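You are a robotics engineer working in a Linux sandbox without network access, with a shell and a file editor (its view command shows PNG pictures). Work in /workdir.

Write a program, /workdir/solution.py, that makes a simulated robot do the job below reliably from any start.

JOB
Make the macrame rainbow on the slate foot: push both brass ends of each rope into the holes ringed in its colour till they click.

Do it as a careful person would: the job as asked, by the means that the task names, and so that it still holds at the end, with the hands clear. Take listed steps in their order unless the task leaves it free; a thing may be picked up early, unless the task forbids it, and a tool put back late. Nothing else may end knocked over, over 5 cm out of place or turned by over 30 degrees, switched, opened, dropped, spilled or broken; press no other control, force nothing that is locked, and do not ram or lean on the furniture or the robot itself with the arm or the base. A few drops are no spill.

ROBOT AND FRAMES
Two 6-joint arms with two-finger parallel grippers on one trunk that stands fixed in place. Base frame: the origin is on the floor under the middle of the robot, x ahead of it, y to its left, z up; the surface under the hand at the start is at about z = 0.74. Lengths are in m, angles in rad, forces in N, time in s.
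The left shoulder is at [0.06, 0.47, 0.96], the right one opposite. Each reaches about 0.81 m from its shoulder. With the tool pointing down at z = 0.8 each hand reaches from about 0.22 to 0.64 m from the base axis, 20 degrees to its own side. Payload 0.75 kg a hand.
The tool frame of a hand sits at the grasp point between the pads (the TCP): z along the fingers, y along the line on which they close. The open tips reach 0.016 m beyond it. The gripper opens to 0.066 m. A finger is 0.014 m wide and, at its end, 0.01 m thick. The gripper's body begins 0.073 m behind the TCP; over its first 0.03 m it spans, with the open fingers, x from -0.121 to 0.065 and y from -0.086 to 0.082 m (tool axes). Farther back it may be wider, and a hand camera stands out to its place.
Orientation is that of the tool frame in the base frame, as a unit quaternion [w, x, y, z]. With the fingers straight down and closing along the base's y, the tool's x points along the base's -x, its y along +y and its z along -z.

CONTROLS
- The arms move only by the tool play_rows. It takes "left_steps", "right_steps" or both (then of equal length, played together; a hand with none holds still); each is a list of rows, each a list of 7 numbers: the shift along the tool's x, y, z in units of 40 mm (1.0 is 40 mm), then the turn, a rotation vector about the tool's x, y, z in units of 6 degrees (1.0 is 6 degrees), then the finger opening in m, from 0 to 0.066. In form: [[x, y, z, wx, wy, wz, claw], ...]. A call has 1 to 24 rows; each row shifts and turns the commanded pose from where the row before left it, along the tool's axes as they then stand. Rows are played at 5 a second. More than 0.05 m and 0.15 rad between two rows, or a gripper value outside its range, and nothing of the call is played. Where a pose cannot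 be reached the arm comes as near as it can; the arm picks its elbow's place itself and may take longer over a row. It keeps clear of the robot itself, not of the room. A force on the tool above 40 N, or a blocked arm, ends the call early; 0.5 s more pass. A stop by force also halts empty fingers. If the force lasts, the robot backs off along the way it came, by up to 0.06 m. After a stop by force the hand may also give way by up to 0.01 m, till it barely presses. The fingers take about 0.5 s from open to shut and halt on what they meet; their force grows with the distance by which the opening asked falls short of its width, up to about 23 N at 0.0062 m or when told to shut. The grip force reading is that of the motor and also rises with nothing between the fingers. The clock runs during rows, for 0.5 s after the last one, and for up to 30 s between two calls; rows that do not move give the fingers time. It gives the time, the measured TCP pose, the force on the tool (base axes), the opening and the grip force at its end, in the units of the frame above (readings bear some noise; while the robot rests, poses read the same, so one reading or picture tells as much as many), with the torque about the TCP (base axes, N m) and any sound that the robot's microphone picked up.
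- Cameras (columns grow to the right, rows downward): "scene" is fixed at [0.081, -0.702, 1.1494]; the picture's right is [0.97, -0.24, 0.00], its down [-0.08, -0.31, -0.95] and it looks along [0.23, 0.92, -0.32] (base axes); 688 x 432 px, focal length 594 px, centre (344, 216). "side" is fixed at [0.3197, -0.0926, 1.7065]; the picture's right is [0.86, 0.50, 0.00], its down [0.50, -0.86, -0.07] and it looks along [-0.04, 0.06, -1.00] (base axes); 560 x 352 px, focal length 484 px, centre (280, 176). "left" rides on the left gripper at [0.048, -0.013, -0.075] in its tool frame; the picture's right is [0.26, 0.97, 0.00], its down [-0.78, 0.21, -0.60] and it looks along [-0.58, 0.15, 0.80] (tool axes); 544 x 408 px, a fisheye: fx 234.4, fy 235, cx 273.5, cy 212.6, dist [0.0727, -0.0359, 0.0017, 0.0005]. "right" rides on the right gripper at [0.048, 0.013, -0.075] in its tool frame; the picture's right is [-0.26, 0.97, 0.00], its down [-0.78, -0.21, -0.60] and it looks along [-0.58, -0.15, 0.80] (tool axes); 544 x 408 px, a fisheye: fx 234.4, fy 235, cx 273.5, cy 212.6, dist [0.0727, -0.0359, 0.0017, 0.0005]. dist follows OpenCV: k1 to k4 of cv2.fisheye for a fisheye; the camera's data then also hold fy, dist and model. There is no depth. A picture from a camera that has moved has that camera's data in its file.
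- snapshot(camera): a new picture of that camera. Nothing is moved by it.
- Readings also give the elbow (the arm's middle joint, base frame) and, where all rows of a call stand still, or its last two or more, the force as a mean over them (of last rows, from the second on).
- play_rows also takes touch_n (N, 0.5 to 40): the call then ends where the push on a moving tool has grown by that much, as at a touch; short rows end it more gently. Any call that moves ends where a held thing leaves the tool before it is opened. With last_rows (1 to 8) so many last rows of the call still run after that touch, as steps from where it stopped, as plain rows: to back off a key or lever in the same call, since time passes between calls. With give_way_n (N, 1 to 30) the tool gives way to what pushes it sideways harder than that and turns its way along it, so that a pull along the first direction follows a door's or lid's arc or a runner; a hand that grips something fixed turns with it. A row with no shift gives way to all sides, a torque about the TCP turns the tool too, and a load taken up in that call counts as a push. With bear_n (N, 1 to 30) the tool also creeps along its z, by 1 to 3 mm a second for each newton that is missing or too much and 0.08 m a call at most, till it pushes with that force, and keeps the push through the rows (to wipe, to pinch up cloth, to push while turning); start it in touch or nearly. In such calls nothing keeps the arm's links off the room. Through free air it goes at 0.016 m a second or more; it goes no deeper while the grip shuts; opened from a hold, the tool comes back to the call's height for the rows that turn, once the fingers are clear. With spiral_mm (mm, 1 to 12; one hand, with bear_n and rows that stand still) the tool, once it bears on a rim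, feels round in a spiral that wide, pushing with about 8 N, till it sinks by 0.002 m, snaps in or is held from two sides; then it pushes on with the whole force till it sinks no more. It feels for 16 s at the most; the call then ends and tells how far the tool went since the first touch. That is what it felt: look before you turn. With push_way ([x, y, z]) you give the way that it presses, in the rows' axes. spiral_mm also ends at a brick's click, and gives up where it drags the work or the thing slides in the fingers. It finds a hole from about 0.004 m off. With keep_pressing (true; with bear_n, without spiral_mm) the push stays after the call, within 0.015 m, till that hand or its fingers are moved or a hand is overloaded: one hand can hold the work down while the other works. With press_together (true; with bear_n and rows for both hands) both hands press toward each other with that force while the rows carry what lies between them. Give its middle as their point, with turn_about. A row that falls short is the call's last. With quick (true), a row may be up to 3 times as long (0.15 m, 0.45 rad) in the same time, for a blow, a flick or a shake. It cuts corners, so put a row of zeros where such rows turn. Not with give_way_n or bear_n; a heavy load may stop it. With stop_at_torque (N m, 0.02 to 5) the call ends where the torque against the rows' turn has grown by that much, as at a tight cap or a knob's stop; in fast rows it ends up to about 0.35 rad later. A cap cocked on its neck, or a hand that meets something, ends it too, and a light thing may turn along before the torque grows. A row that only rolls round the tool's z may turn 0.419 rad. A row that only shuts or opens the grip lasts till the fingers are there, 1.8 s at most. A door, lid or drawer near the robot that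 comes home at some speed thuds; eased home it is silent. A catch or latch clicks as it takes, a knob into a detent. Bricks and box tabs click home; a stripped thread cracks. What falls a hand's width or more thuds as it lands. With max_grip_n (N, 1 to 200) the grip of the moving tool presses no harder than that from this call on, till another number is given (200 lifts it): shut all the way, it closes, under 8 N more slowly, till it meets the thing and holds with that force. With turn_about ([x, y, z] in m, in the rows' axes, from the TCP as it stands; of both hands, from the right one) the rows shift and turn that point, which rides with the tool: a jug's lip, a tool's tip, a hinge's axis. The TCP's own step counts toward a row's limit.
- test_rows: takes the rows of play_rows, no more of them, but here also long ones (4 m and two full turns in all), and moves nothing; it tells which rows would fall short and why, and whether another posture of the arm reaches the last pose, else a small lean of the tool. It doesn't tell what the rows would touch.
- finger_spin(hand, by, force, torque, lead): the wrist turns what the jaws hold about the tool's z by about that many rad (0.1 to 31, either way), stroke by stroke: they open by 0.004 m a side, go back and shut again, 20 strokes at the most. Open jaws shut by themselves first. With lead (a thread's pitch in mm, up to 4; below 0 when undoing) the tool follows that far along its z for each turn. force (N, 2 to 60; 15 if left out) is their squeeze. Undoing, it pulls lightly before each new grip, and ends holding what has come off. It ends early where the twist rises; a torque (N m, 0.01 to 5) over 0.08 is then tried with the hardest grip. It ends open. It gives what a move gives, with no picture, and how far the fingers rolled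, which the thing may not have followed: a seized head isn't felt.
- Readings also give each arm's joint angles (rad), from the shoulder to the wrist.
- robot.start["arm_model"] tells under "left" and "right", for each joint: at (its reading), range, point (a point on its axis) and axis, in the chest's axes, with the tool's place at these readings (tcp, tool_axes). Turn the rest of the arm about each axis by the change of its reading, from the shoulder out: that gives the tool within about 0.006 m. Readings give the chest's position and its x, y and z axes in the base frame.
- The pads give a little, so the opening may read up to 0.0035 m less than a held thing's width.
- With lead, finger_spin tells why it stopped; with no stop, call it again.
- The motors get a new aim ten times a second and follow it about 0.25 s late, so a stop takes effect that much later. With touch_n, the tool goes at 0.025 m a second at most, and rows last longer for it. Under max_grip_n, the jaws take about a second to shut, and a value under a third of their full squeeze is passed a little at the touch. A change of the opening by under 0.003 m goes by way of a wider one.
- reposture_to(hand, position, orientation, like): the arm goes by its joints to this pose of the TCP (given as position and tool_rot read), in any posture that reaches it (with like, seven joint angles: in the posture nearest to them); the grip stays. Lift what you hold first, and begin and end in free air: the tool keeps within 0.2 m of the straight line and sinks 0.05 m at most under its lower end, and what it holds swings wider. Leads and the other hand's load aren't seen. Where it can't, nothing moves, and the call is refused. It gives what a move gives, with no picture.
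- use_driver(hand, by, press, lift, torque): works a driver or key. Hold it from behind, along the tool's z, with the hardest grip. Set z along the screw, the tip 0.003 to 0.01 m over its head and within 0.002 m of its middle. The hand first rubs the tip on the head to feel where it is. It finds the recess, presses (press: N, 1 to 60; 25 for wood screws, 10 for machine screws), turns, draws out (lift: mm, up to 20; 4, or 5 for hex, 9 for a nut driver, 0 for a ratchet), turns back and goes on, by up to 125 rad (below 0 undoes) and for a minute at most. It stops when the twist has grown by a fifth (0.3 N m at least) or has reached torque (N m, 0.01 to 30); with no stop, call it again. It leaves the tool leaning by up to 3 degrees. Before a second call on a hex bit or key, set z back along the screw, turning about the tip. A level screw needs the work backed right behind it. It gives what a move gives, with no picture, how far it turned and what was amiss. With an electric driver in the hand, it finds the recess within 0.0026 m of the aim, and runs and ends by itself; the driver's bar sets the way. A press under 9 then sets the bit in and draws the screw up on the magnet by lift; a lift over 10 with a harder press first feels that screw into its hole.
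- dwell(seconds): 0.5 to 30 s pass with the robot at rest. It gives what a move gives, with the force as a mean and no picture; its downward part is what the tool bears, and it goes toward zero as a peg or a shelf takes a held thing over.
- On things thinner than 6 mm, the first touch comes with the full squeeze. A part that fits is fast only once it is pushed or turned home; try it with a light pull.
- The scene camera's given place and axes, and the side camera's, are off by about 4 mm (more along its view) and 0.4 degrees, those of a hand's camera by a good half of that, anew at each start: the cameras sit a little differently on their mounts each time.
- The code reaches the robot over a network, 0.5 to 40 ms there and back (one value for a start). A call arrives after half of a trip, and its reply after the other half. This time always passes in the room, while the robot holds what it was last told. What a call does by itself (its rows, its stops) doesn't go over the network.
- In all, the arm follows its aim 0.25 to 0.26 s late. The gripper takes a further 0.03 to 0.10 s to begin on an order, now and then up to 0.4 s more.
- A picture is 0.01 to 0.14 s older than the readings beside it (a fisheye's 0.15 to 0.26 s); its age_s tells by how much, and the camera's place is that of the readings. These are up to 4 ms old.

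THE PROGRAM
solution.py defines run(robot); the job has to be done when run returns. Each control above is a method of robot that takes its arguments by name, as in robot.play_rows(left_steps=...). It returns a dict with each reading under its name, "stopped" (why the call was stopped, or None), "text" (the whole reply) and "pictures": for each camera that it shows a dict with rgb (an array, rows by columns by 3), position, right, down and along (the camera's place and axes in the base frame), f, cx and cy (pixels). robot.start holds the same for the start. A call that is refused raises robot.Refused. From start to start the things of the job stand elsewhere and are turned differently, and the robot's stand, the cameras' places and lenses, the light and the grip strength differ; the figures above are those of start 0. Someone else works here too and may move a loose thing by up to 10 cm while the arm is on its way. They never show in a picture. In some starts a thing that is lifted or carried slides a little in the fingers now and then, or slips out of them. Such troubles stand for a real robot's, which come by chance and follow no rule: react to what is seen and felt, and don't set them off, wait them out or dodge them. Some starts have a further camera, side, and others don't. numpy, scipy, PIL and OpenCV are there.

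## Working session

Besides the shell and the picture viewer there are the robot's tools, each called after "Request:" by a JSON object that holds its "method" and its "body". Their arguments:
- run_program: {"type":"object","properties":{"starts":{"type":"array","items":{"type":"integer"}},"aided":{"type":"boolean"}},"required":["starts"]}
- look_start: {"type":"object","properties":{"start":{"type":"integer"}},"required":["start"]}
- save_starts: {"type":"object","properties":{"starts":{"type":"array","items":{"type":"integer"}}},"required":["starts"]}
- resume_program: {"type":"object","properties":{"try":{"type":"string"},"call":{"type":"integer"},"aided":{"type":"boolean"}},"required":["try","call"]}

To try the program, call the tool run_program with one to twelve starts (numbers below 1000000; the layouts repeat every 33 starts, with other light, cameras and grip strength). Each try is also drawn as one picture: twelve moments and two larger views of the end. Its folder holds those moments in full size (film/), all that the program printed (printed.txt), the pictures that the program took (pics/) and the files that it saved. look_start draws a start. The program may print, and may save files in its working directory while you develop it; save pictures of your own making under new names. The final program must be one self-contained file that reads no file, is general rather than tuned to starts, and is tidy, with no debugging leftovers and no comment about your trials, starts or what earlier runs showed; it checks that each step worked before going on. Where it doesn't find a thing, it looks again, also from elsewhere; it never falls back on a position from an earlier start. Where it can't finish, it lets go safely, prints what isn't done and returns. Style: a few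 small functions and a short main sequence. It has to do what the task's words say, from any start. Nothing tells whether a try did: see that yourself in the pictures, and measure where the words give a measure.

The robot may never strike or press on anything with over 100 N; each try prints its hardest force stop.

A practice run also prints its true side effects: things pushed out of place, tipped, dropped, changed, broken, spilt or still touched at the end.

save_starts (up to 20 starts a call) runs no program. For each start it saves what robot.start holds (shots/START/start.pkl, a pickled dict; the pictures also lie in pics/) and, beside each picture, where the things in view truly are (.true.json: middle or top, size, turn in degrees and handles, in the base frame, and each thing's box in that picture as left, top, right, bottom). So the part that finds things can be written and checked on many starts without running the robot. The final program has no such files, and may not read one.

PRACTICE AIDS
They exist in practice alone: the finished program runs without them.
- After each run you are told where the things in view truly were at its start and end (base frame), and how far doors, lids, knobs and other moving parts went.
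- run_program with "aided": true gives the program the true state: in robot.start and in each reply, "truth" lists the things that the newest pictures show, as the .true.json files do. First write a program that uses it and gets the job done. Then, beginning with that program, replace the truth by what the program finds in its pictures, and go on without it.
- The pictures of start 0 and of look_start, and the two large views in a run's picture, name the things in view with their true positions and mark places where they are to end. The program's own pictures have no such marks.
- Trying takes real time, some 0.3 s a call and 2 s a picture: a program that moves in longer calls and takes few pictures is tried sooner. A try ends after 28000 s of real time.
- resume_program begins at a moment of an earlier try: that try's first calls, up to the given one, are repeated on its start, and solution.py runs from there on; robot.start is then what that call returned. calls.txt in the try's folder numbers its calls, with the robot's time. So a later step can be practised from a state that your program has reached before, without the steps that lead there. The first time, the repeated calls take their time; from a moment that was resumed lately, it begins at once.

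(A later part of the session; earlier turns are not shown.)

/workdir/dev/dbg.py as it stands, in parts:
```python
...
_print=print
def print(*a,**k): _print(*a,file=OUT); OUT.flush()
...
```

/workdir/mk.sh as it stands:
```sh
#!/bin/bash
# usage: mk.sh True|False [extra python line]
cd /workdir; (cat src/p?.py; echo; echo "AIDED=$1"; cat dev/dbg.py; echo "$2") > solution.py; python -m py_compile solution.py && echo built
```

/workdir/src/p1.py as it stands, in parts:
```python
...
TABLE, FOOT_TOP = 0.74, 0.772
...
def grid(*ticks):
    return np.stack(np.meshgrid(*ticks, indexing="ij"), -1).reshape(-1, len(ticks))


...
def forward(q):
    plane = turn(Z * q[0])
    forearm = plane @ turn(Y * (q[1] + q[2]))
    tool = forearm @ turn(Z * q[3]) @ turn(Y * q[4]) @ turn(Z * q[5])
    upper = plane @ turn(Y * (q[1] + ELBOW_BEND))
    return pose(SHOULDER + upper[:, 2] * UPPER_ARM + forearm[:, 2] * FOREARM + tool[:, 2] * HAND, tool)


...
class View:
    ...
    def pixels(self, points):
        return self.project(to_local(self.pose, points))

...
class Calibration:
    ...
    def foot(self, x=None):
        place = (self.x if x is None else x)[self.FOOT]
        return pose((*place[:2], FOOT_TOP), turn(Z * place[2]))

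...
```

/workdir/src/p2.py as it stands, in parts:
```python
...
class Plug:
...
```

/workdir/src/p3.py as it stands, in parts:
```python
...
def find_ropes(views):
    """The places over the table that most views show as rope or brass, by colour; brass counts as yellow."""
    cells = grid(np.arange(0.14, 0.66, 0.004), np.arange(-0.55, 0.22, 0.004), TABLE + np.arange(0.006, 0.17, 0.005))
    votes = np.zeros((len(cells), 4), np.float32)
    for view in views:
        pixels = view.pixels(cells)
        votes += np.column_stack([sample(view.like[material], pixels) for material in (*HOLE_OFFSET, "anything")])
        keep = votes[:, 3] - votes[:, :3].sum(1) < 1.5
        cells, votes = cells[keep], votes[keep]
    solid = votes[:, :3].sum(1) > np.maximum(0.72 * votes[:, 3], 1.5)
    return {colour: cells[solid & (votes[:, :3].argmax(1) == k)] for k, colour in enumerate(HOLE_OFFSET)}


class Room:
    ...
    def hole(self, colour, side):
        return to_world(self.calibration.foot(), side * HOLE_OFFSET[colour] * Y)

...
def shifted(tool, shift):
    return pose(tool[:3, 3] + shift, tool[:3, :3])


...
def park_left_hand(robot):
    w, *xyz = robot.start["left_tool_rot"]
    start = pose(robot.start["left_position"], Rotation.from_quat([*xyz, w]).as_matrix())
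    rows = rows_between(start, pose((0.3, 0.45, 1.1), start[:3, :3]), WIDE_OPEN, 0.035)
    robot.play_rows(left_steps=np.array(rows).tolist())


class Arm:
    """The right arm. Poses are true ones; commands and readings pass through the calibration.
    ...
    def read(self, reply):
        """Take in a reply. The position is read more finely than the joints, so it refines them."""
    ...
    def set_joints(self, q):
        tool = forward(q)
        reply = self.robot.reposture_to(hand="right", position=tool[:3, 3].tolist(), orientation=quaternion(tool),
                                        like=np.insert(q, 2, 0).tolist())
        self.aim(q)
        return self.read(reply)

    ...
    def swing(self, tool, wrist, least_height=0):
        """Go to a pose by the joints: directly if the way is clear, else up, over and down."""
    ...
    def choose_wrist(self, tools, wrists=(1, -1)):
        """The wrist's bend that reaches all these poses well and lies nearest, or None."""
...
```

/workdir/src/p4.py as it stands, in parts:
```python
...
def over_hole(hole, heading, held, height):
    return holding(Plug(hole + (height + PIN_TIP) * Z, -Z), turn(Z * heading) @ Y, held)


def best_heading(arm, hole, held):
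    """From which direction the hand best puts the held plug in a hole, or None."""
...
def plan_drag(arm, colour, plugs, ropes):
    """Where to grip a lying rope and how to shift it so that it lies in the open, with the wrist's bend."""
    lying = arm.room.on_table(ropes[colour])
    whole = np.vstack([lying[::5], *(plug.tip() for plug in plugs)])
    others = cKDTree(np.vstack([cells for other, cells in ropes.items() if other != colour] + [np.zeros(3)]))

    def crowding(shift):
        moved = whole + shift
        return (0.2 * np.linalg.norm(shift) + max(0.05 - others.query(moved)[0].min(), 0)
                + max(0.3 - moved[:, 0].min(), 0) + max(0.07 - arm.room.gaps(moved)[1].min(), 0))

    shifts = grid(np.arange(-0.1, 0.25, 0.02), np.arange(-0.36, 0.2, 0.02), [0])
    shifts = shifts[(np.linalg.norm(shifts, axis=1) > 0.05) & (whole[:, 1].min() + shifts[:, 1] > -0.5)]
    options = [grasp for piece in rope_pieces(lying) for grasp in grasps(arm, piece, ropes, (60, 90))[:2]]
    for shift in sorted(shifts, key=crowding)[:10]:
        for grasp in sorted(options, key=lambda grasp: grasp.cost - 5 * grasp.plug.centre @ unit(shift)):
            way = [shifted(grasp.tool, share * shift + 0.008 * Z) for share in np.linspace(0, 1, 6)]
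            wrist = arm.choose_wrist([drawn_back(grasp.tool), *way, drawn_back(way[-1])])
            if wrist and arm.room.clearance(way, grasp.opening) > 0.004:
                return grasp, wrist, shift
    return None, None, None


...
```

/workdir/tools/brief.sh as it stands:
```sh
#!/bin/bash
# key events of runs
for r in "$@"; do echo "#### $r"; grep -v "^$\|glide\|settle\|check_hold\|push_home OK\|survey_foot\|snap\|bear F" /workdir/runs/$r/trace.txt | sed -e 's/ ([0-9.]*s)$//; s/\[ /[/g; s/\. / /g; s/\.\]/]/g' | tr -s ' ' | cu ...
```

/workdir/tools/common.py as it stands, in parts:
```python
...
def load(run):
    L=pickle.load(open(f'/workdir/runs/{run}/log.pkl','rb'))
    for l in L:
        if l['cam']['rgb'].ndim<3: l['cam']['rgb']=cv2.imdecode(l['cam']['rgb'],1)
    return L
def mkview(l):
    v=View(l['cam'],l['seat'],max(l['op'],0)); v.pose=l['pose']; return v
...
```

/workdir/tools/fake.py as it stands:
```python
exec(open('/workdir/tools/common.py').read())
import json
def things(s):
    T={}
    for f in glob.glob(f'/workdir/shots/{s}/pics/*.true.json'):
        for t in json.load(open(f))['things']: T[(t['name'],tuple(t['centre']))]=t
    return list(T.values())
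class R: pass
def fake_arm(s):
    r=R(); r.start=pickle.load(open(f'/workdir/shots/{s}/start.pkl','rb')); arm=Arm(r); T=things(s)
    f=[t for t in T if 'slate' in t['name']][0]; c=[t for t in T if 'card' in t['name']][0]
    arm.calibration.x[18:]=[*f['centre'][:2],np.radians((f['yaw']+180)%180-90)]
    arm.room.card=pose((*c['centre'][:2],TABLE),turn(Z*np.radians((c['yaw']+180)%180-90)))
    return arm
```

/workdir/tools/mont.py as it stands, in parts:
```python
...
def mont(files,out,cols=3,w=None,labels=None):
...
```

View /workdir/view/a.png

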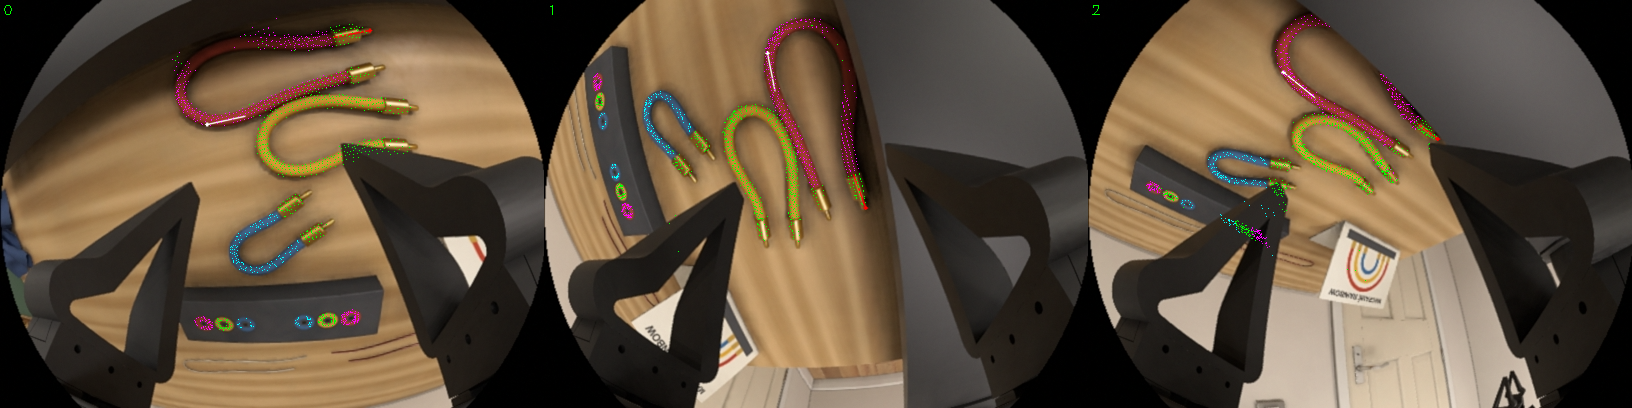

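```bash
cd /workdir && cat > tools/t14.py <<'E'
exec(open('/workdir/tools/common.py').read())
ims=[]
for run,ks in (('024_start20',(1,4,6)),('024_start8',(1,4,27))):
    L=load(run)
    for k in ks:
        v=mkview(L[k]); xs=np.arange(0.9,-0.1,-0.003); ys=np.arange(0.6,-1.0,-0.003)
        px=v.pixels(grid(xs,ys,[TABLE])).reshape(len(xs),len(ys),2).astype(np.float32)
        im=cv2.remap(v.picture['rgb'][...,::-1],px,None,cv2.INTER_LINEAR)
        for y in (0,-0.25,-0.5,-0.75): cv2.line(im,(int((0.6-y)/0.003),0),(int((0.6-y)/0.003),400),(0,255,0),1)
        for x in (0.2,0.6): cv2.line(im,(0,int((0.9-x)/0.003)),(600,int((0.9-x)/0.003)),(0,255,0),1)
        ims.append(im)
mont(ims,'/workdir/view/a.png',3,None)
E
python tools/t14.py
```

```text
(no output)
```

View /workdir/view/a.png

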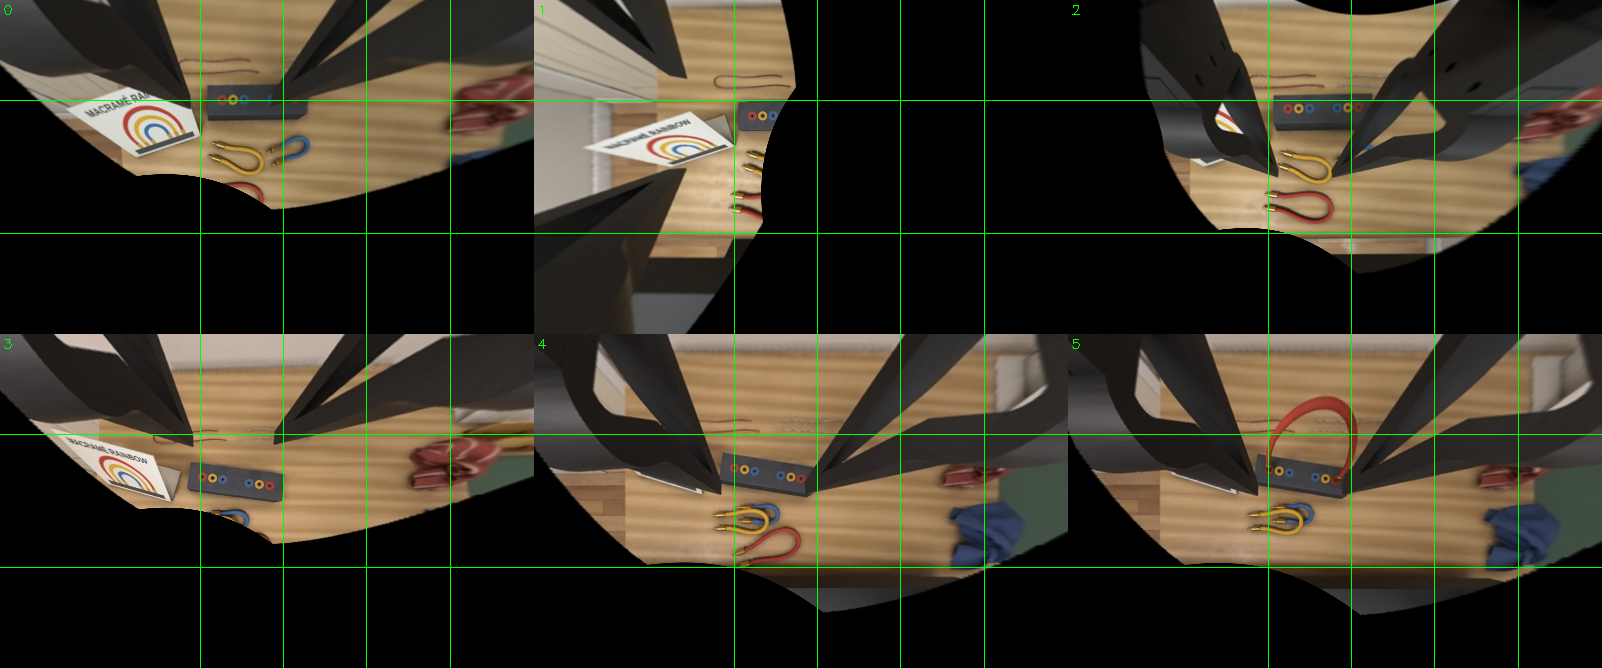

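```bash
cd /workdir && sed -i 's/np.arange(-0.55, 0.22, 0.004), TABLE + np.arange(0.006, 0.17/np.arange(-0.5, 0.22, 0.004), TABLE + np.arange(0.006, 0.17/' src/p3.py && sed -i 's/shifts\[:, 1\] > -0.5)/shifts[:, 1] > -0.46)/' src/p4.py && ./mk.sh True
```

```text
built
```

Request:
{"method": "run_program", "body": {"starts": [5,0,10], "aided": true}}

```text
start 5: the program ran to its end; ended at 200 s after 130 calls; force stops 0; side effects: none; picture: runs/025_start5/film.png
truly, at the start (base frame, m): blue rope middle [0.395, -0.128, 0.747]; blue rope brass end middle [0.351, -0.082, 0.748], turned 24.0 degrees; blue rope brass end middle [0.388, -0.065, 0.748], turned -154.0 degrees; yellow rope middle [0.29, -0.044, 0.747]; yellow rope brass end middle [0.277, 0.042, 0.748], turned -17.0 degrees; yellow rope brass end middle [0.316, 0.034, 0.748], turned 170.0 degrees; red rope middle [0.219, -0.093, 0.747]; red rope brass end middle [0.199, 0.009, 0.748], turned 8.0 degrees; red rope brass end middle [0.238, 0.014, 0.748], turned -173.0 degrees; rainbow picture card middle [0.466, 0.168, 0.803], turned -96.0 degrees; slate rainbow foot middle [0.488, -0.136, 0.756], turned -96.0 degrees; maroon cord middle [0.616, 0.048, 0.741]; white cord middle [0.616, -0.238, 0.741]
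truly, at the end (base frame, m): blue rope middle [0.403, -0.117, 0.747]; blue rope brass end middle [0.355, -0.076, 0.748], turned 30.0 degrees; blue rope brass end middle [0.385, -0.056, 0.748], turned -145.0 degrees; yellow rope middle [0.3, -0.045, 0.747]; yellow rope brass end middle [0.276, 0.039, 0.748], turned -3.0 degrees; yellow rope brass end middle [0.316, 0.035, 0.748], turned 177.0 degrees; red rope middle [0.565, -0.376, 0.747]; red rope brass end middle [0.48, -0.27, 0.748], turned 41.0 degrees; red rope brass end middle [0.647, -0.285, 0.748], turned 169.0 degrees; rainbow picture card middle [0.466, 0.168, 0.803], turned -96.0 degrees; maroon cord middle [0.616, 0.048, 0.741]; slate rainbow foot middle [0.508, -0.139, 0.756], turned -81.0 degrees; white cord middle [0.65, -0.244, 0.741]
SEATED {'red': set(), 'yellow': set(), 'blue': set()}

start 0: the program ran to its end; ended at 131 s after 92 calls; force stops 1, the hardest at 50 N; side effects: none; picture: runs/025_start0/film.png
truly, at the start (base frame, m): blue rope middle [0.357, -0.038, 0.747]; blue rope brass end middle [0.352, 0.025, 0.748], turned -15.0 degrees; blue rope brass end middle [0.391, 0.016, 0.748], turned 168.0 degrees; yellow rope middle [0.242, -0.026, 0.757]; yellow rope brass end middle [0.26, 0.057, 0.748], turned -114.0 degrees; yellow rope brass end middle [0.305, 0.031, 0.748], turned 157.0 degrees; red rope middle [0.247, -0.117, 0.753]; red rope brass end middle [0.198, -0.015, 0.748], turned -154.0 degrees; red rope brass end middle [0.264, -0.019, 0.748], turned 178.0 degrees; rainbow picture card middle [0.504, 0.179, 0.803], turned -79.0 degrees; slate rainbow foot middle [0.508, -0.08, 0.756], turned -107.0 degrees; maroon cord middle [0.616,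 0.048, 0.741]; white cord middle [0.616, -0.238, 0.741]
truly, at the end (base frame, m): blue rope middle [0.357, -0.038, 0.747]; blue rope brass end middle [0.352, 0.025, 0.748], turned -15.0 degrees; blue rope brass end middle [0.391, 0.016, 0.748], turned 168.0 degrees; yellow rope middle [0.316, -0.256, 0.759]; yellow rope brass end middle [0.312, -0.174, 0.748], turned -6.0 degrees; yellow rope brass end middle [0.333, -0.177, 0.749], turned -16.0 degrees; red rope middle [0.352, -0.354, 0.753]; red rope brass end middle [0.289, -0.258, 0.748], turned -141.0 degrees; red rope brass end middle [0.384, -0.251, 0.748], turned 170.0 degrees; rainbow picture card middle [0.504, 0.179, 0.803], turned -79.0 degrees; maroon cord middle [0.616, 0.048, 0.741]; slate rainbow foot middle [0.508, -0.08, 0.756], turned -107.0 degrees; white cord middle [0.616, -0.238, 0.741]
SEATED {'red': set(), 'yellow': set(), 'blue': set()}

start 10: the program ran to its end; ended at 1429 s after 949 calls; force stops 1, the hardest at 40 N; side effects: none; picture: runs/025_start10/film.png
truly, at the start (base frame, m): blue rope middle [0.343, 0.016, 0.747]; blue rope brass end middle [0.346, 0.081, 0.748], turned -31.0 degrees; blue rope brass end middle [0.382, 0.063, 0.748], turned 155.0 degrees; yellow rope middle [0.289, -0.056, 0.753]; yellow rope brass end middle [0.265, 0.021, 0.748], turned -3.0 degrees; yellow rope brass end middle [0.305, 0.021, 0.748], turned -174.0 degrees; red rope middle [0.221, -0.101, 0.747]; red rope brass end middle [0.19, 0.0, 0.748], turned 9.0 degrees; red rope brass end middle [0.229, 0.005, 0.748], turned -174.0 degrees; rainbow picture card middle [0.518, 0.2, 0.803], turned -86.0 degrees; slate rainbow foot middle [0.462, -0.052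, 0.756], turned -90.0 degrees; maroon cord middle [0.616, 0.098, 0.741]; white cord middle [0.616, -0.188, 0.741]
truly, at the end (base frame, m): blue rope middle [0.456, -0.1, 0.844]; blue rope brass end middle [0.446, -0.121, 0.792], turned -7.0 degrees; blue rope brass end middle [0.458, -0.089, 0.778], turned -1.0 degrees; yellow rope middle [0.3, -0.177, 0.748]; yellow rope brass end middle [0.367, -0.124, 0.748], turned 125.0 degrees; yellow rope brass end middle [0.344, -0.111, 0.75], turned 135.0 degrees; red rope middle [0.468, -0.05, 0.856]; red rope brass end middle [0.46, 0.039, 0.778], turned -1.0 degrees; red rope brass end middle [0.457, -0.144, 0.778], turned 23.0 degrees; slate rainbow foot middle [0.459, -0.053, 0.756], turned -91.0 degrees; rainbow picture card middle [0.518, 0.2, 0.803], turned -86.0 degrees; maroon cord middle [0.616, 0.098, 0.741]; white cord middle [0.616, -0.188, 0.741]
SEATED {'red': {1, -1}, 'yellow': set(), 'blue': {-1}}
```

```bash
cd /workdir; tools/brief.sh 025_start5 025_start0; tools/brief.sh 025_start10 | head -70
```

```text
#### 025_start5
[29 26s v8] loose_ends red 0.76@[191 4 748][-0.1 1 -0 ]
[29 26s v8] plan_grasp none
[29 26s v8] plan_drag cost 2.02 at [229 -162 748] (foot [-247 -52 -24]) ax [-0.78 -0.63 -0 ] z [-0.39 -0.32 -0.87] op 0.030 wrist 1 shift [0.12 -0.22 0 ]
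[45 69s v8] drag_clear done
[62 84s v13] loose_ends red 0.80@[267 -223 748][-0.4 0.9 -0 ] 0.80@[380 -217 747][0.1 1 -0 ]
[62 84s v13] plan_grasp cost 0.69 at [267 -223 748] (foot [-202 -108 -24]) ax [-0.39 0.92 -0.01] z [-0.17 0.43 -0.89] op 0.030 wrist 1 side -1
[65 95s v14] refine_plug moved [0.4 0.4 0.5] score 0.90 close 0.94
[71 104s v15] pick_up held [5.2 -0.1 12.8] ang 61 fit 0.64 w 0.0143
red rope: it found no way there; nothing moved
[84 130s v16] recover opening 0.066
[102 147s v21] loose_ends red 0.88@[428 -166 748][0.4 0.9 -0 ]
[102 147s v21] plan_grasp none
[102 147s v21] plan_drag cost 1.15 at [386 -249 748] (foot [-82 -119 -24]) ax [0.44 0.9 -0 ] z [-0 0 -1] op 0.030 wrist 1 shift [0.24 -0.14 0 ]
[118 190s v21] drag_clear done
[122 193s v22] FOOT MOVED [0.4809 -0.1404 -0.1202] [0.5 -0.1436 0.1553]
[129 200s v24] loose_ends red 
[129 200s v24] plan_grasp none
Traceback (most recent call last):
 File "solution.py", line 1245, in run
 try: _run(G['robot'])
 ~~~~^^^^^^^^^^^^
 File "solution.py", line 1153, in run
 plug_one_end(arm, colour, failures[colour])
 ~~~~~~~~~~~~^^^^^^^^^^^^^^^^^^^^^^^^^^^^^^^
 File "solution.py", line 1124, in plug_one_end
 drag = plan_drag(arm, colour, plugs, ropes)
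 File "solution.py", line 1205, in g
 t=time.time(); r=f(*a,**k); m=after(r,*a)
 ~^^^^^^^^
 File "solution.py", line 917, in plan_drag
 shifts = shifts[(np.linalg.norm(shifts, axis=1) > 0.05) & (whole[:, 1].min() + shifts[:, 1] > -0.46)]
 ~~~~~~~~~~~~~~~^^
ValueError: zero-size array to reduction operation minimum which has no identity
SEATED {'red': set(), 'yellow': set(), 'blue': set()}
#### 025_start0
[5 5s v1] FOOT MOVED [0.5023 -0.0615 -0.2088] [0.4952 -0.0739 -0.2697]
[29 27s v8] loose_ends red 0.63@[184 -18 749][-0.2 1 -0 ] 0.55@[250 -22 747][0 1 -0]
[29 27s v8] plan_grasp none
[29 27s v8] plan_drag cost 0.50 at [274 -116 748] (foot [-201 -102 -24]) ax [-0.25 0.97 0 ] z [-0.14 -0.04 -0.99] op 0.030 wrist 1 shift [0.12 -0.24 0 ]
[47 74s v8] drag_clear done
[64 89s v13] loose_ends red 0.70@[376 -257 748][0.2 1 -0 ] 0.59@[280 -260 749][-0.3 0.9 -0.1]
[64 89s v13] plan_grasp cost 0.38 at [376 -257 748] (foot [-64 -211 -24]) ax [0.24 0.97 -0.02] z [0.14 0.43 -0.89] op 0.030 wrist 1 side -1
[67 101s v14] refine_plug moved [0.4 0.2 -0.2] score 0.80 close 0.91
 [72 109.6 play_rows] {'stopped': 'stopped in row 1 (right hand): the force on the tool passed its limit at 50 N (the readings are from after the stop); the commanded pos
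red rope: the arm fell short: stopped in row 1 (right hand): the force on the tool passed its limit at 50 N (the readings are from after the stop); the commanded pose is 
[78 118s v14] recover opening 0.066
[92 130s v18] loose_ends red 
[92 130s v18] plan_grasp none
Traceback (most recent call last):
 File "solution.py", line 1245, in run
 try: _run(G['robot'])
 ~~~~^^^^^^^^^^^^
 File "solution.py", line 1153, in run
 plug_one_end(arm, colour, failures[colour])
 ~~~~~~~~~~~~^^^^^^^^^^^^^^^^^^^^^^^^^^^^^^^
 File "solution.py", line 1124, in plug_one_end
 drag = plan_drag(arm, colour, plugs, ropes)
 File "solution.py", line 1205, in g
 t=time.time(); r=f(*a,**k); m=after(r,*a)
 ~^^^^^^^^
 File "solution.py", line 917, in plan_drag
 shifts = shifts[(np.linalg.norm(shifts, axis=1) > 0.05) & (whole[:, 1].min() + shifts[:, 1] > -0.46)]
 ~~~~~~~~~~~~~~~^^
ValueError: zero-size array to reduction operation minimum which has no identity
SEATED {'red': set(), 'yellow': set(), 'blue': set()}
#### 025_start10
[5 5s v1] FOOT MOVED [0.4446 -0.0437 0.0484] [0.4562 -0.0513 0.004 ]
[29 26s v8] loose_ends red 
[29 26s v8] plan_grasp none
[29 26s v8] plan_drag cost 1.46 at [258 -145 748] (foot [-201 -93 -24]) ax [-0.25 -0.97 -0 ] z [-0.21 0.05 -0.98] op 0.030 wrist 1 shift [0.12 -0.18 0 ]
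[44 68s v8] drag_clear done
[61 83s v13] loose_ends red 0.90@[361 -178 747][-0 1 -0] 0.83@[264 -192 748][-0.4 0.9 0 ]
[61 83s v13] plan_grasp cost 0.64 at [264 -192 748] (foot [-194 -140 -24]) ax [-0.38 0.93 0.01] z [-0.22 0.55 -0.8 ] op 0.030 wrist 1 side -1
[64 95s v14] refine_plug moved [0.5 0 -0 ] score 0.92 close 0.96
 [70 104.0 play_rows] {'stopped': 'stopped in row 1 (right hand): the force on the tool passed its limit at 40 N (the readings are from after the stop); the commanded pos
red rope: the arm fell short: stopped in row 1 (right hand): the force on the tool passed its limit at 40 N (the readings are from after the stop); the commanded pose is 
[76 112s v14] recover opening 0.066
red rope: it was not found
[84 119s v16] recover opening 0.066
[101 135s v21] loose_ends red 0.83@[360 -178 748][-0 1 0] 0.82@[263 -191 748][-0.4 0.9 0 ]
[101 135s v21] plan_grasp cost 0.24 at [360 -178 748] (foot [-98 -127 -24]) ax [-0.01 1 0.02] z [-0.02 0.48 -0.87] op 0.030 wrist 1 side -1
[104 143s v22] refine_plug moved [-0.1 -0 0 ] score 0.92 close 0.96
[110 152s v23] pick_up held [3.3 -0 12.1] ang 61 fit 0.58 w 0.0142
red rope: it found no way there; nothing moved
[123 176s v24] recover opening 0.066
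[141 193s v29] loose_ends red 0.85@[385 -52 751][-0.4 0.9 -0.4] 0.76@[349 -76 748][-0.6 0.8 -0 ]
[141 193s v29] plan_grasp cost 1.22 at [385 -52 751] (foot [-73 -1 -21]) ax [-0.36 0.86 -0.36] z [0.16 0.21 -0.96] op 0.030 wrist 1 side -1
[141 193s v29] plan_drag cost 0.92 at [384 -144 748] (foot [-74 -92 -24]) ax [-0.35 0.94 0 ] z [0.17 0.06 -0.98] op 0.023 wrist 1 shift [-0.02 -0.18 0 ]
[159 236s v29] drag_clear done
[177 252s v34] loose_ends red 0.88@[398 -206 748][-0.3 0.9 -0 ] 0.82@[329 -257 748][-0.6 0.8 -0 ]
[177 252s v34] plan_grasp cost 0.53 at [398 -206 748] (foot [-61 -154 -24]) ax [-0.32 0.95 -0.01] z [-0.13 0.44 -0.89] op 0.030 wrist 1 side -1
[180 261s v35] refine_plug moved [-0.5 -0.1 -0 ] score 0.92 close 0.92
[185 269s v36] pick_up held [3.1 -0.1 12.2] ang 64 fit 0.65 w 0.0144
red rope: it found no way there; nothing moved
[198 294s v37] recover opening 0.066
[216 311s v42] loose_ends red 0.78@[376 -197 748][-1 -0.2 0 ] 0.74@[391 -70 771][-0.9 0.4 -0.3]
[216 311s v42] plan_grasp cost 0.26 at [391 -70 771] (foot [-68 -18 -1]) ax [-0.87 0.4 -0.29] z [-0.2 0.04 -0.98] op 0.030 wrist 1 side -1
[219 322s v43] refine_plug moved [-0.1 0 0.2] score 0.83 close 0.91
[224 329s v44] pick_up held [4.4 0.3 12.4] ang 62 fit 0.59 w 0.0144
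[235 345s v48] carry heading -0 held [4.1 0.2 13.7] ang 70 fit 0.76
[247 363s v49] enter_hole probe -1.0 depth 3.7 tip [ 0.4 -92.4 -3.7]
[252 373s v49] press True depth 13.9
[274 398s v53] loose_ends red 0.82@[448 -176 790][-0.7 -0.2 -0.7]
[274 398s v53] plan_grasp cost 0.96 at [448 -176 790] (foot [ -6 -124 18]) ax [-0.74 -0.15 -0.65] z [0.05 0.46 -0.88] op 0.030 wrist 1 side 1
[279 408s v54] refine_plug moved [0.7 -0.1 -1.3] score 0.85 close 0.84
[284 415s v55] pick_up held [3.3 -0.1 11.4] ang 57 fit 0.38 w 0.0144
[292 424s v56] carry heading 0 held [3.2 0.2 12.1] ang 63 fit 0.62
[304 442s v57] enter_hole probe -1.0 depth 3.2 tip [-0.5 92.1 -3.2]
[309 452s v57] press True depth 14.2
[319 464s v59] inspect {'red': {1, -1}, 'yellow': set(), 'blue': set()}
[337 480s v64] loose_ends yellow 0.88@[264 10 747][-0.1 1 0 ] 0.86@[298 16 748][-0.2 1 -0 ]
[337 480s v64] plan_grasp cost 1.68 at [264 10 747] (foot [-193 59 -25]) ax [-0.15 0.99 0 ] z [-0.11 0.46 -0.88] op 0.030 wrist 1 side -1
[337 480s v64] plan_drag cost 1.24 at [329 -96 748] (foot [-126 -46 -24]) ax [-0.21 -0.98 -0 ] z [0.03 -0.01 -1 ] op 0.030 wrist 1 shift [0.04 -0.34 0 ]
[354 524s v64] drag_clear done
[371 538s v69] loose_ends yellow 
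[371 538s v69] plan_grasp none
[371 538s v69] plan_drag cost 1.38 at [342 77 748] (foot [-115 128 -24]) ax [0.32 0.95 0 ] z [0.14 0.48 -0.87] op 0.030 wrist 1 shift [-0.04 0.08 0 ]
[387 572s v69] drag_clear done
[404 586s v74] loose_ends yellow 0.61@[448 17 782][0.4 -0.7 -0.6] 0.50@[459 15 771][0.4 -0.7 -0.6]
[404 586s v74] plan_grasp none
yellow rope: no loose end can be gripped
[404 586s v74] recover opening 0.066
[420 606s v79] loose_ends yellow 
[420 606s v79] plan_grasp none
[420 606s v79] plan_drag none
yellow rope: no loose end can be gripped
[420 606s v79] recover opening 0.066
[436 625s v84] loose_ends yellow 0.70@[343 -320 747][0.2 1 -0 ]
[436 625s v84] plan_grasp cost 2.67 at [343 -320 747] (foot [-109 -269 -25]) ax [0.24 0.97 -0.01] z [0.07 0.46 -0.88] op 0.030 wrist 1 side -1
[436 625s v84] plan_drag cost 1.50 at [348 -364 748] (foot [-102 -313 -24]) ax [0.34 -0.94 -0 ] z [-0.07 -0.02 -1 ] op 0.030 wrist 1 shift [0 0.06 0 ]
yellow rope: something is in the fingers' way
[446 653s v84] recover opening 0.066
[464 668s v89] loose_ends yellow 0.63@[449 16 781][0.4 -0.7 -0.6]
[464 668s v89] plan_grasp none
[464 668s v89] plan_drag none
```

View /workdir/runs/025_start5/film.png

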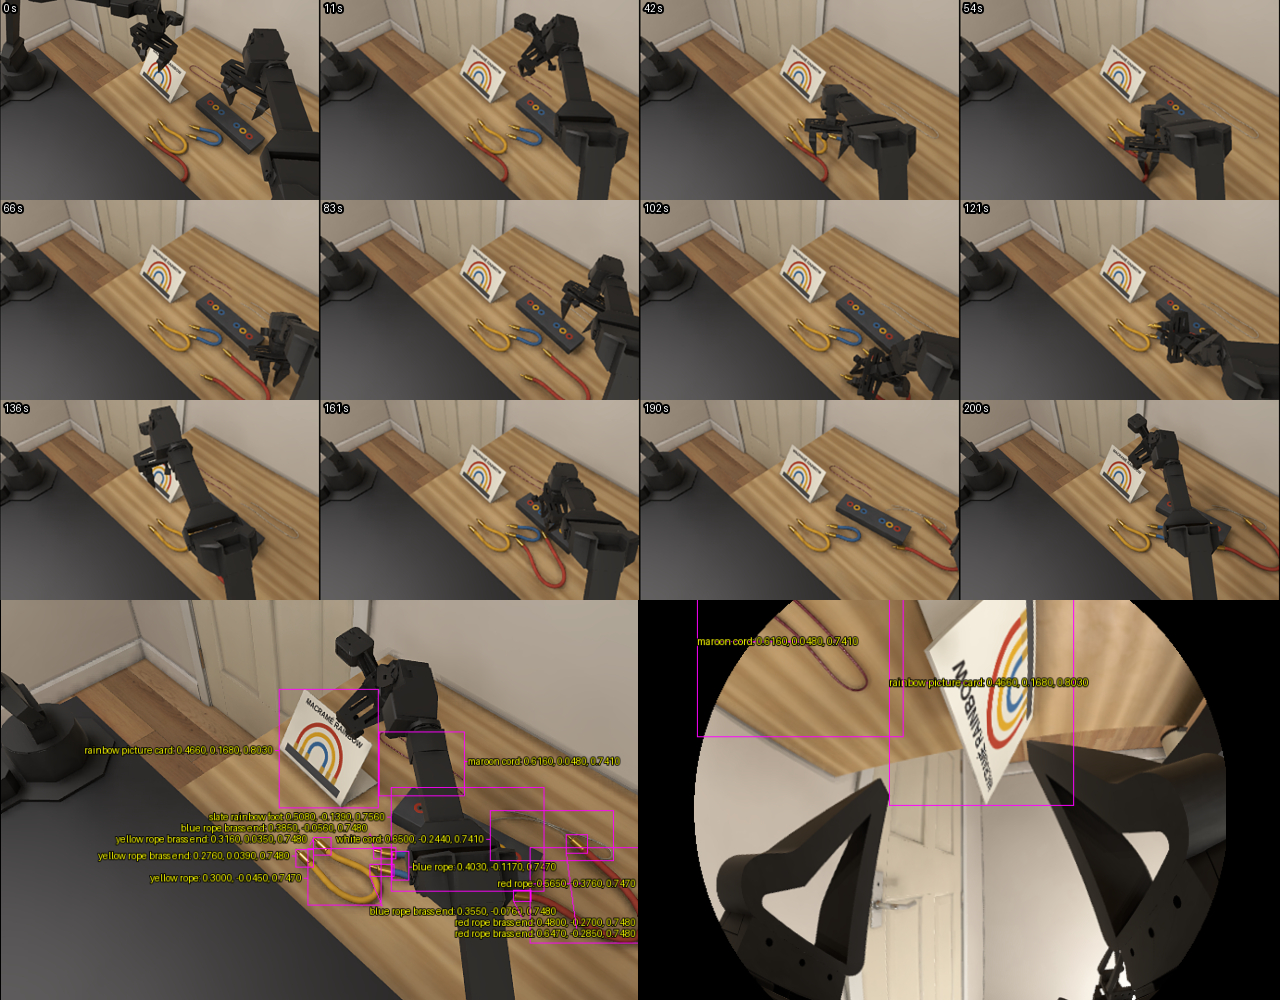

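```bash
cd /workdir && sed -n 70,84p runs/025_start5/calls.txt | cut -c1-330; grep -A14 "^\[64 89s" runs/025_start0/trace.txt | cut -c1-200; grep -A6 "^\[64 95s" runs/025_start10/trace.txt | cut -c1-200; grep -B6 -A8 "^\[71 104s" runs/025_start5/trace.txt | cut -c1-200
```

```text
70 104.2 s play_rows
71 104.2 s snapshot
72 107.5 s play_rows
73 107.5 s snapshot
74 109.8 s reposture_to
75 111.5 s reposture_to
76 112.2 s reposture_to
77 113.7 s play_rows
78 115.1 s play_rows
79 120.6 s play_rows
80 123.1 s play_rows
81 124.5 s play_rows
82 126.8 s play_rows
83 128.7 s play_rows
84 130.0 s play_rows
[64 89s v13] loose_ends red 0.70@[ 376. -257.  748.][ 0.2  1.  -0. ] 0.59@[ 280. -260.  749.][-0.3  0.9 -0.1] (7.1s)
[64 89s v13] plan_grasp cost 0.38 at [ 376. -257.  748.] (foot [ -64. -211.  -24.]) ax [ 0.24  0.97 -0.02] z [ 0.14  0.43 -0.89] op 0.030 wrist 1 side -1 (1.2s)
[67 101s v14] refine_plug moved [ 0.4  0.2 -0.2] score 0.80 close 0.91 (0.2s)
[69 105s v14]      settle miss [0.3 0.4 0.1] [ 0.2 -0.3 -0.1] F [-0. -1. -5.]
[70 108s v14]      glide miss [-0.9 -1.5  1.6] [-0.1 -0.1 -0.4] F [-8. -8. 16.]
[71 109s v14]      glide miss [-0.6 -1.6  1.5] [-0.1  0.1  0.1] F [-12. -12.  23.]
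   [72 109.6 play_rows] {'stopped': 'stopped in row 1 (right hand): the force on the tool passed its limit at 50 N (the readings are from after the stop); the commanded pose is now the measured one', 
red rope: the arm fell short: stopped in row 1 (right hand): the force on the tool passed its limit at 50 N (the readings are from after the stop); the commanded pose is now the measured one
[76 114s v14]      glide miss [-0.6  0.3 -0.5] [ 0.2  0.3 -0.1] F [ 5.  2. -6.]
[77 116s v14]      glide miss [-0.5  0.5  1.4] [-0.2 -0.1 -0.1] F [ 5.  2. -4.]
[78 118s v14] recover opening 0.066 (8.0s)
[92 130s v18] loose_ends red  (2.0s)
[92 130s v18] plan_grasp none (0.0s)
Traceback (most recent call last):
  File "solution.py", line 1245, in run
    try: _run(G['robot'])
[64 95s v14] refine_plug moved [ 0.5  0.  -0. ] score 0.92 close 0.96 (0.3s)
[67 100s v14]      settle miss [0.2 0.8 0.1] [-0.1  0.2 -0.4] F [-4. -1.  4.]
[68 102s v14]      glide miss [ 2.  -1.5  2.3] [-0.2  0.2 -0.3] F [-3. -8. 13.]
[69 103s v14]      glide miss [ 2.3 -1.1  2.2] [-0.4  0.3 -0.1] F [ -2. -12.  19.]
   [70 104.0 play_rows] {'stopped': 'stopped in row 1 (right hand): the force on the tool passed its limit at 40 N (the readings are from after the stop); the commanded pose is now the measured one', 
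red rope: the arm fell short: stopped in row 1 (right hand): the force on the tool passed its limit at 40 N (the readings are from after the stop); the commanded pose is now the measured one
[74 109s v14]      glide miss [-0.   0.  -0.7] [ 0.1 -0.1 -0. ] F [ 3.  2. -5.]
[62 84s v13] loose_ends red 0.80@[ 267. -223.  748.][-0.4  0.9 -0. ] 0.80@[ 380. -217.  747.][ 0.1  1.  -0. ] (6.3s)
[62 84s v13] plan_grasp cost 0.69 at [ 267. -223.  748.] (foot [-202. -108.  -24.]) ax [-0.39  0.92 -0.01] z [-0.17  0.43 -0.89] op 0.030 wrist 1 side -1 (1.1s)
[65 95s v14] refine_plug moved [0.4 0.4 0.5] score 0.90 close 0.94 (0.2s)
[67 100s v14]      settle miss [ 0.4  1.1 -0.1] [ 0.  -0.1 -0.2] F [-4. -3.  3.]
[68 102s v14]      glide miss [ 2.6 -1.6  1.3] [-0.3  0.   0.2] F [-3. -8. 11.]
[69 103s v14]      glide miss [ 2.8 -1.4  1.2] [-0.3  0.1  0.4] F [ -4. -13.  17.]
[71 104s v15] check_hold c [ 5.2 -0.1 12.8] ang 60.9 yaw 0.3 fit 0.64 tip [-213.8  -80.1  -22.6] rings 0 F [-3. -6. 13.] w 0.0143 (2.9s)
[71 104s v15] pick_up held [ 5.2 -0.1 12.8] ang 61 fit 0.64 w 0.0143 (21.3s)
[72 108s v15]      glide miss [-2.9 -0.4 -2.1] [ 0.3 -0.4 -0. ] F [ 6.  3. -4.]
[73 108s v16] check_hold c [ 5.3  0.3 12.3] ang 60.6 yaw -0.5 fit 0.76 tip [-216.5  -81.1   15.5] rings 0 F [ 6.  3. -4.] w 0.0143 (3.0s)
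red rope: it found no way there; nothing moved
[77 114s v16]      glide miss [-1.5 -0.9 -2.4] [ 0.7  0.1 -0.1] F [-0.  2. -4.]
[78 115s v16]      glide miss [ 0.8 -0.4  0.8] [-0.4 -0.2  0.3] F [ 1.  3. -2.]
[80 123s v16]      glide miss [-5.  -5.1 -7.5] [ 1.3 -0.5  0.7] F [-3. -3.  3.]
[82 127s v16]      glide miss [4.1 1.9 4.9] [-0.8  0.2 -0.6] F [ 1.  4. -6.]
[83 129s v16]      glide miss [-0.5  0.5  2.4] [ 0.1 -0.2 -0.2] F [ 4.  4. -6.]
```

```bash
cd /workdir && cat > tools/t15.py <<'E'
exec(open('/workdir/tools/fake.py').read())
def arm_at(run,k):
    L=load(run); l=L[k]; arm=fake_arm(int(run.split('start')[1])%33); arm.calibration.x=l['x'].copy(); arm.room.card=l['card']; arm.q=arm.command=l['q']; arm.width=l['op']; arm.room.seated=l['seated']
    return arm,L,l
if __name__=='__main__':
  for run,k,side in (('025_start5',16,-1),('025_start10',24,-1),('025_start10',37,-1),('025_start10',45,-1)):
    arm,L,l=arm_at(run,k); held=Plug(*l['held'],'red'); h=best_heading(arm,arm.room.hole('red',side),held)
    goal=over_hole(arm.room.hole('red',side),h,held,0.012); fr=lambda z:shifted(goal,z*Z-0.09*arm.calibration.foot()[:3,0])
    def follow(path):
        c=arm.q; print('  from',c,forward(c)[:3,3])
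        for g in path:
            for q in np.linspace(c,g,int(np.abs(g-c).max()/1.2)+2)[1:]: print('      ',q,forward(q)[:3,3],forward(q)[:3,2])
            c=g
    arm.follow=follow; print(run,k)
    arm.swing(fr(0.18),arm.choose_wrist([goal,fr(0.03),fr(0.18)]),least_height=1.0)
E
python tools/t15.py; sed -n 111,116p runs/025_start10/calls.txt;  sed -n 186,191p runs/025_start10/calls.txt
```

```text
025_start5 16
  from [0.552 0.278 2.347 0.944 0.584 0.901] [ 0.281 -0.229  0.794]
       [ 0.552 -0.189  2.068  0.554  1.165  1.513] [ 0.279 -0.222  1.002] [-0.134  0.485 -0.864]
       [ 0.732 -0.136  2.103  0.999  0.418  0.604] [ 0.347 -0.12   1.039] [ 0.335  0.761 -0.555]
       [ 0.913 -0.083  2.137  1.444 -0.328 -0.306] [ 0.399 -0.136  1.044] [ 0.777  0.483 -0.404]
       [ 1.094 -0.029  2.172  1.889 -1.074 -1.216] [ 0.37  -0.232  1.002] [ 0.858 -0.159 -0.489]
025_start10 24
  from [0.541 0.423 2.085 0.929 0.554 1.292] [ 0.364 -0.189  0.793]
       [0.541 0.024 1.827 0.523 1.075 1.863] [ 0.362 -0.186  1.003] [-0.015  0.504 -0.864]
       [0.757 0.05  1.886 0.988 0.373 0.814] [ 0.392 -0.072  1.046] [ 0.37   0.769 -0.52 ]
       [ 0.974  0.076  1.945  1.453 -0.328 -0.234] [ 0.409 -0.071  1.049] [ 0.753  0.539 -0.378]
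       [ 1.19   0.102  2.004  1.918 -1.029 -1.283] [ 0.361 -0.152  0.997] [ 0.858 -0.026 -0.513]
025_start10 37
  from [0.415 0.499 1.91  0.737 0.772 1.11 ] [ 0.403 -0.217  0.796]
       [0.415 0.153 1.653 0.527 1.277 1.504] [ 0.401 -0.215  1.003] [-0.113  0.477 -0.872]
       [0.677 0.137 1.775 0.977 0.503 0.59 ] [ 0.423 -0.076  1.039] [ 0.323  0.772 -0.547]
       [ 0.939  0.121  1.897  1.427 -0.27  -0.324] [ 0.423 -0.063  1.044] [ 0.736  0.558 -0.383]
       [ 1.2    0.105  2.019  1.877 -1.043 -1.238] [ 0.36  -0.153  0.997] [ 0.873 -0.027 -0.487]
025_start10 45
  from [0.795 0.828 1.105 0.187 1.323 1.14 ] [ 0.399 -0.073  0.817]
       [0.795 0.745 0.634 0.19  1.871 1.228] [ 0.398 -0.074  1.002] [-0.207  0.047 -0.977]
       [ 0.996  0.426  1.323 -0.535  1.444  1.56 ] [ 0.4   -0.132  0.983] [ 0.41  -0.298 -0.862]
       [ 1.196  0.107  2.013 -1.26   1.016  1.892] [ 0.361 -0.147  0.996] [ 0.868 -0.005 -0.496]
111 154.5 s play_rows
112 154.6 s snapshot
113 156.4 s reposture_to
114 158.1 s reposture_to
115 158.8 s reposture_to
116 160.3 s play_rows
186 271.2 s play_rows
187 271.3 s snapshot
188 273.2 s reposture_to
189 274.9 s reposture_to
190 275.6 s reposture_to
191 277.1 s play_rows
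```

```bash
cd /workdir && python - <<'E'
import pickle,glob,numpy as np
np.set_printoptions(precision=2,suppress=True,linewidth=200)
for f in sorted(glob.glob('runs/*/log.pkl')):
    L=pickle.load(open(f,'rb'))
    if not isinstance(L,list) or not L or 'q' not in L[0]: continue
    Q=np.array([l['q'] for l in L]); neg=np.where(Q[:,4]<0)[0]
    print(f,len(L),'neg',len(neg),Q[neg[:1]],Q[neg[:1]-1] if len(neg) else '', 'q4 range',Q[:,3].min().round(2),Q[:,3].max().round(2))
E
python - <<'E'
import pickle
s=pickle.load(open('/workdir/shots/5/start.pkl','rb'))
for j in s['arm_model']['right']['joints'] if 'joints' in s['arm_model']['right'] else [s['arm_model']['right']]: print(j)
E
```

```text
runs/011_start13/log.pkl 36 neg 0 []  q4 range -2.72 0.54
runs/011_start2/log.pkl 36 neg 0 []  q4 range -1.98 0.52
runs/011_start5/log.pkl 36 neg 0 []  q4 range -2.33 0.48
runs/011_start7/log.pkl 36 neg 0 []  q4 range -1.9 0.62
runs/012_start7/log.pkl 6 neg 0 []  q4 range 1.62 1.62
runs/015_start1/log.pkl 1 neg 0 []  q4 range 0.38 0.38
runs/016_start0/log.pkl 9 neg 0 []  q4 range -0.31 0.42
runs/017_start1/log.pkl 6 neg 0 []  q4 range -0.18 0.23
runs/017_start10/log.pkl 6 neg 0 []  q4 range -0.24 0.18
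runs/017_start15/log.pkl 6 neg 0 []  q4 range -0.27 0.14
runs/017_start20/log.pkl 6 neg 0 []  q4 range -0.29 0.1
runs/017_start3/log.pkl 6 neg 0 []  q4 range -0.24 0.18
runs/017_start4/log.pkl 6 neg 0 []  q4 range -0.23 0.18
runs/017_start8/log.pkl 6 neg 0 []  q4 range -0.23 0.19
runs/017_start9/log.pkl 6 neg 0 []  q4 range -0.22 0.18
runs/018_start2/log.pkl 9 neg 0 []  q4 range -0.33 0.55
runs/019_start2/log.pkl 42 neg 0 []  q4 range -2.5 0.53
runs/022_start2/log.pkl 70 neg 33 [[ 0.87  0.18  2.03  2.65 -0.26 -2.52]] [[ 0.99  0.92  1.41 -2.03  0.6   2.38]] q4 range -2.03 2.68
runs/023_start2/log.pkl 5 neg 5 [[ 0.93  0.8   1.58  1.18 -0.6  -0.79]] [[ 0.94  0.88  1.55  1.04 -0.67 -0.62]] q4 range 1.04 1.18
runs/024_start0/log.pkl 17 neg 0 []  q4 range -0.34 0.76
runs/024_start20/log.pkl 45 neg 2 [[ 0.61  0.11  2.38 -0.32 -0.29  0.2 ]] [[ 0.65  0.66  0.8  -0.08  1.53  0.67]] q4 range -2.49 0.61
runs/024_start5/log.pkl 9 neg 0 []  q4 range -0.22 0.83
runs/024_start8/log.pkl 44 neg 0 []  q4 range -1.99 0.81
runs/025_start0/log.pkl 19 neg 0 []  q4 range -0.52 0.89
runs/025_start10/log.pkl 183 neg 3 [[ 1.21  0.37  1.76  2.32 -0.85 -1.61]] [[ 0.69 -0.04  2.17  0.73  0.42 -1.05]] q4 range -1.91 2.32
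runs/025_start5/log.pkl 25 neg 0 []  q4 range -0.24 1.11
{'at': [0.7175, 0.17052, 0.0, 1.49418, 0.00122, 1.49714, 0.7114], 'range': [[-3.05433, 3.05433], [-1.81514, 1.22173], [0.0, 0.0], [0.03491, 3.10669], [-3.05433, 3.05433], [-1.8326, 2.19911], [-3.05433, 3.05433]], 'point': [[0.06, -0.47, -0.048], [0.06, -0.47, 0.0], [0.06, -0.47, 0.0], [0.1426, -0.3979, 0.2855], [0.2926, -0.267, 0.2668], [0.3676, -0.2015, 0.2574], [0.3659, -0.2028, 0.1527]], 'axis': [[0.0, 0.0, 1.0], [-0.6575, 0.7534, 0.0], [0.0, 0.0, 0.0], [-0.6575, 0.7534, 0.0], [0.7501, 0.6546, -0.0938], [-0.6575, 0.7535, 0.0013], [-0.0161, -0.0124, -0.9998]], 'slides': [False, False, False, False, False, False, False], 'tcp': [0.3645, -0.204, 0.0577], 'tool_axes': [[-0.9999, -0.0051, 0.0154], [-0.0053, 0.9999, -0.0123], [-0.0153, -0.0124, -0.9998]]}
```

```bash
cd /workdir && cat > dev/e9.py <<'E'
def run(robot):
    park_left_hand(robot); arm=Arm(robot)
    def go(q,show=True):
        q=np.array(q,float)
        try: arm.set_joints(q); r='ok' if np.abs(arm.q-q).max()<0.1 else 'OTHER %s'%arm.q.round(2)
        except robot.Refused as e: r='REFUSED'
        if show or r!='ok': _print(q.round(2).tolist(),r)
    A=np.array([0.732,-0.136,2.103,0.999,0.418,0.604]); B=np.array([0.913,-0.083,2.137,1.444,-0.328,-0.306]); C=np.array([1.094,-0.029,2.172,1.889,-1.074,-1.216])
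    H=np.array([0.552,-0.189,2.068,0.554,1.165,1.513])
    def home(): go(H,False); go(A,False)
    home(); go(B); go(C); _print('--'); home(); go(C); go(B); go(A); _print('-- small steps'); home()
    for s in np.linspace(0,2,11)[1:]: go(A+s*(B-A))
    _print('-- q5 only')
    for q4,q6 in ((0,0),(0.7,0),(1.4,0),(1.4,-1.2),(-1.0,1.0),(2.2,-2),(-2.4,2.2)):
        for q5 in (1.0,0.4,-0.33,-0.8,0.4,1.0): go([0.9,-0.1,2.0,q4,q5,q6],q5 in(-0.33,))
E
./mk.sh True "$(cat dev/e9.py)"
```

```text
built
```

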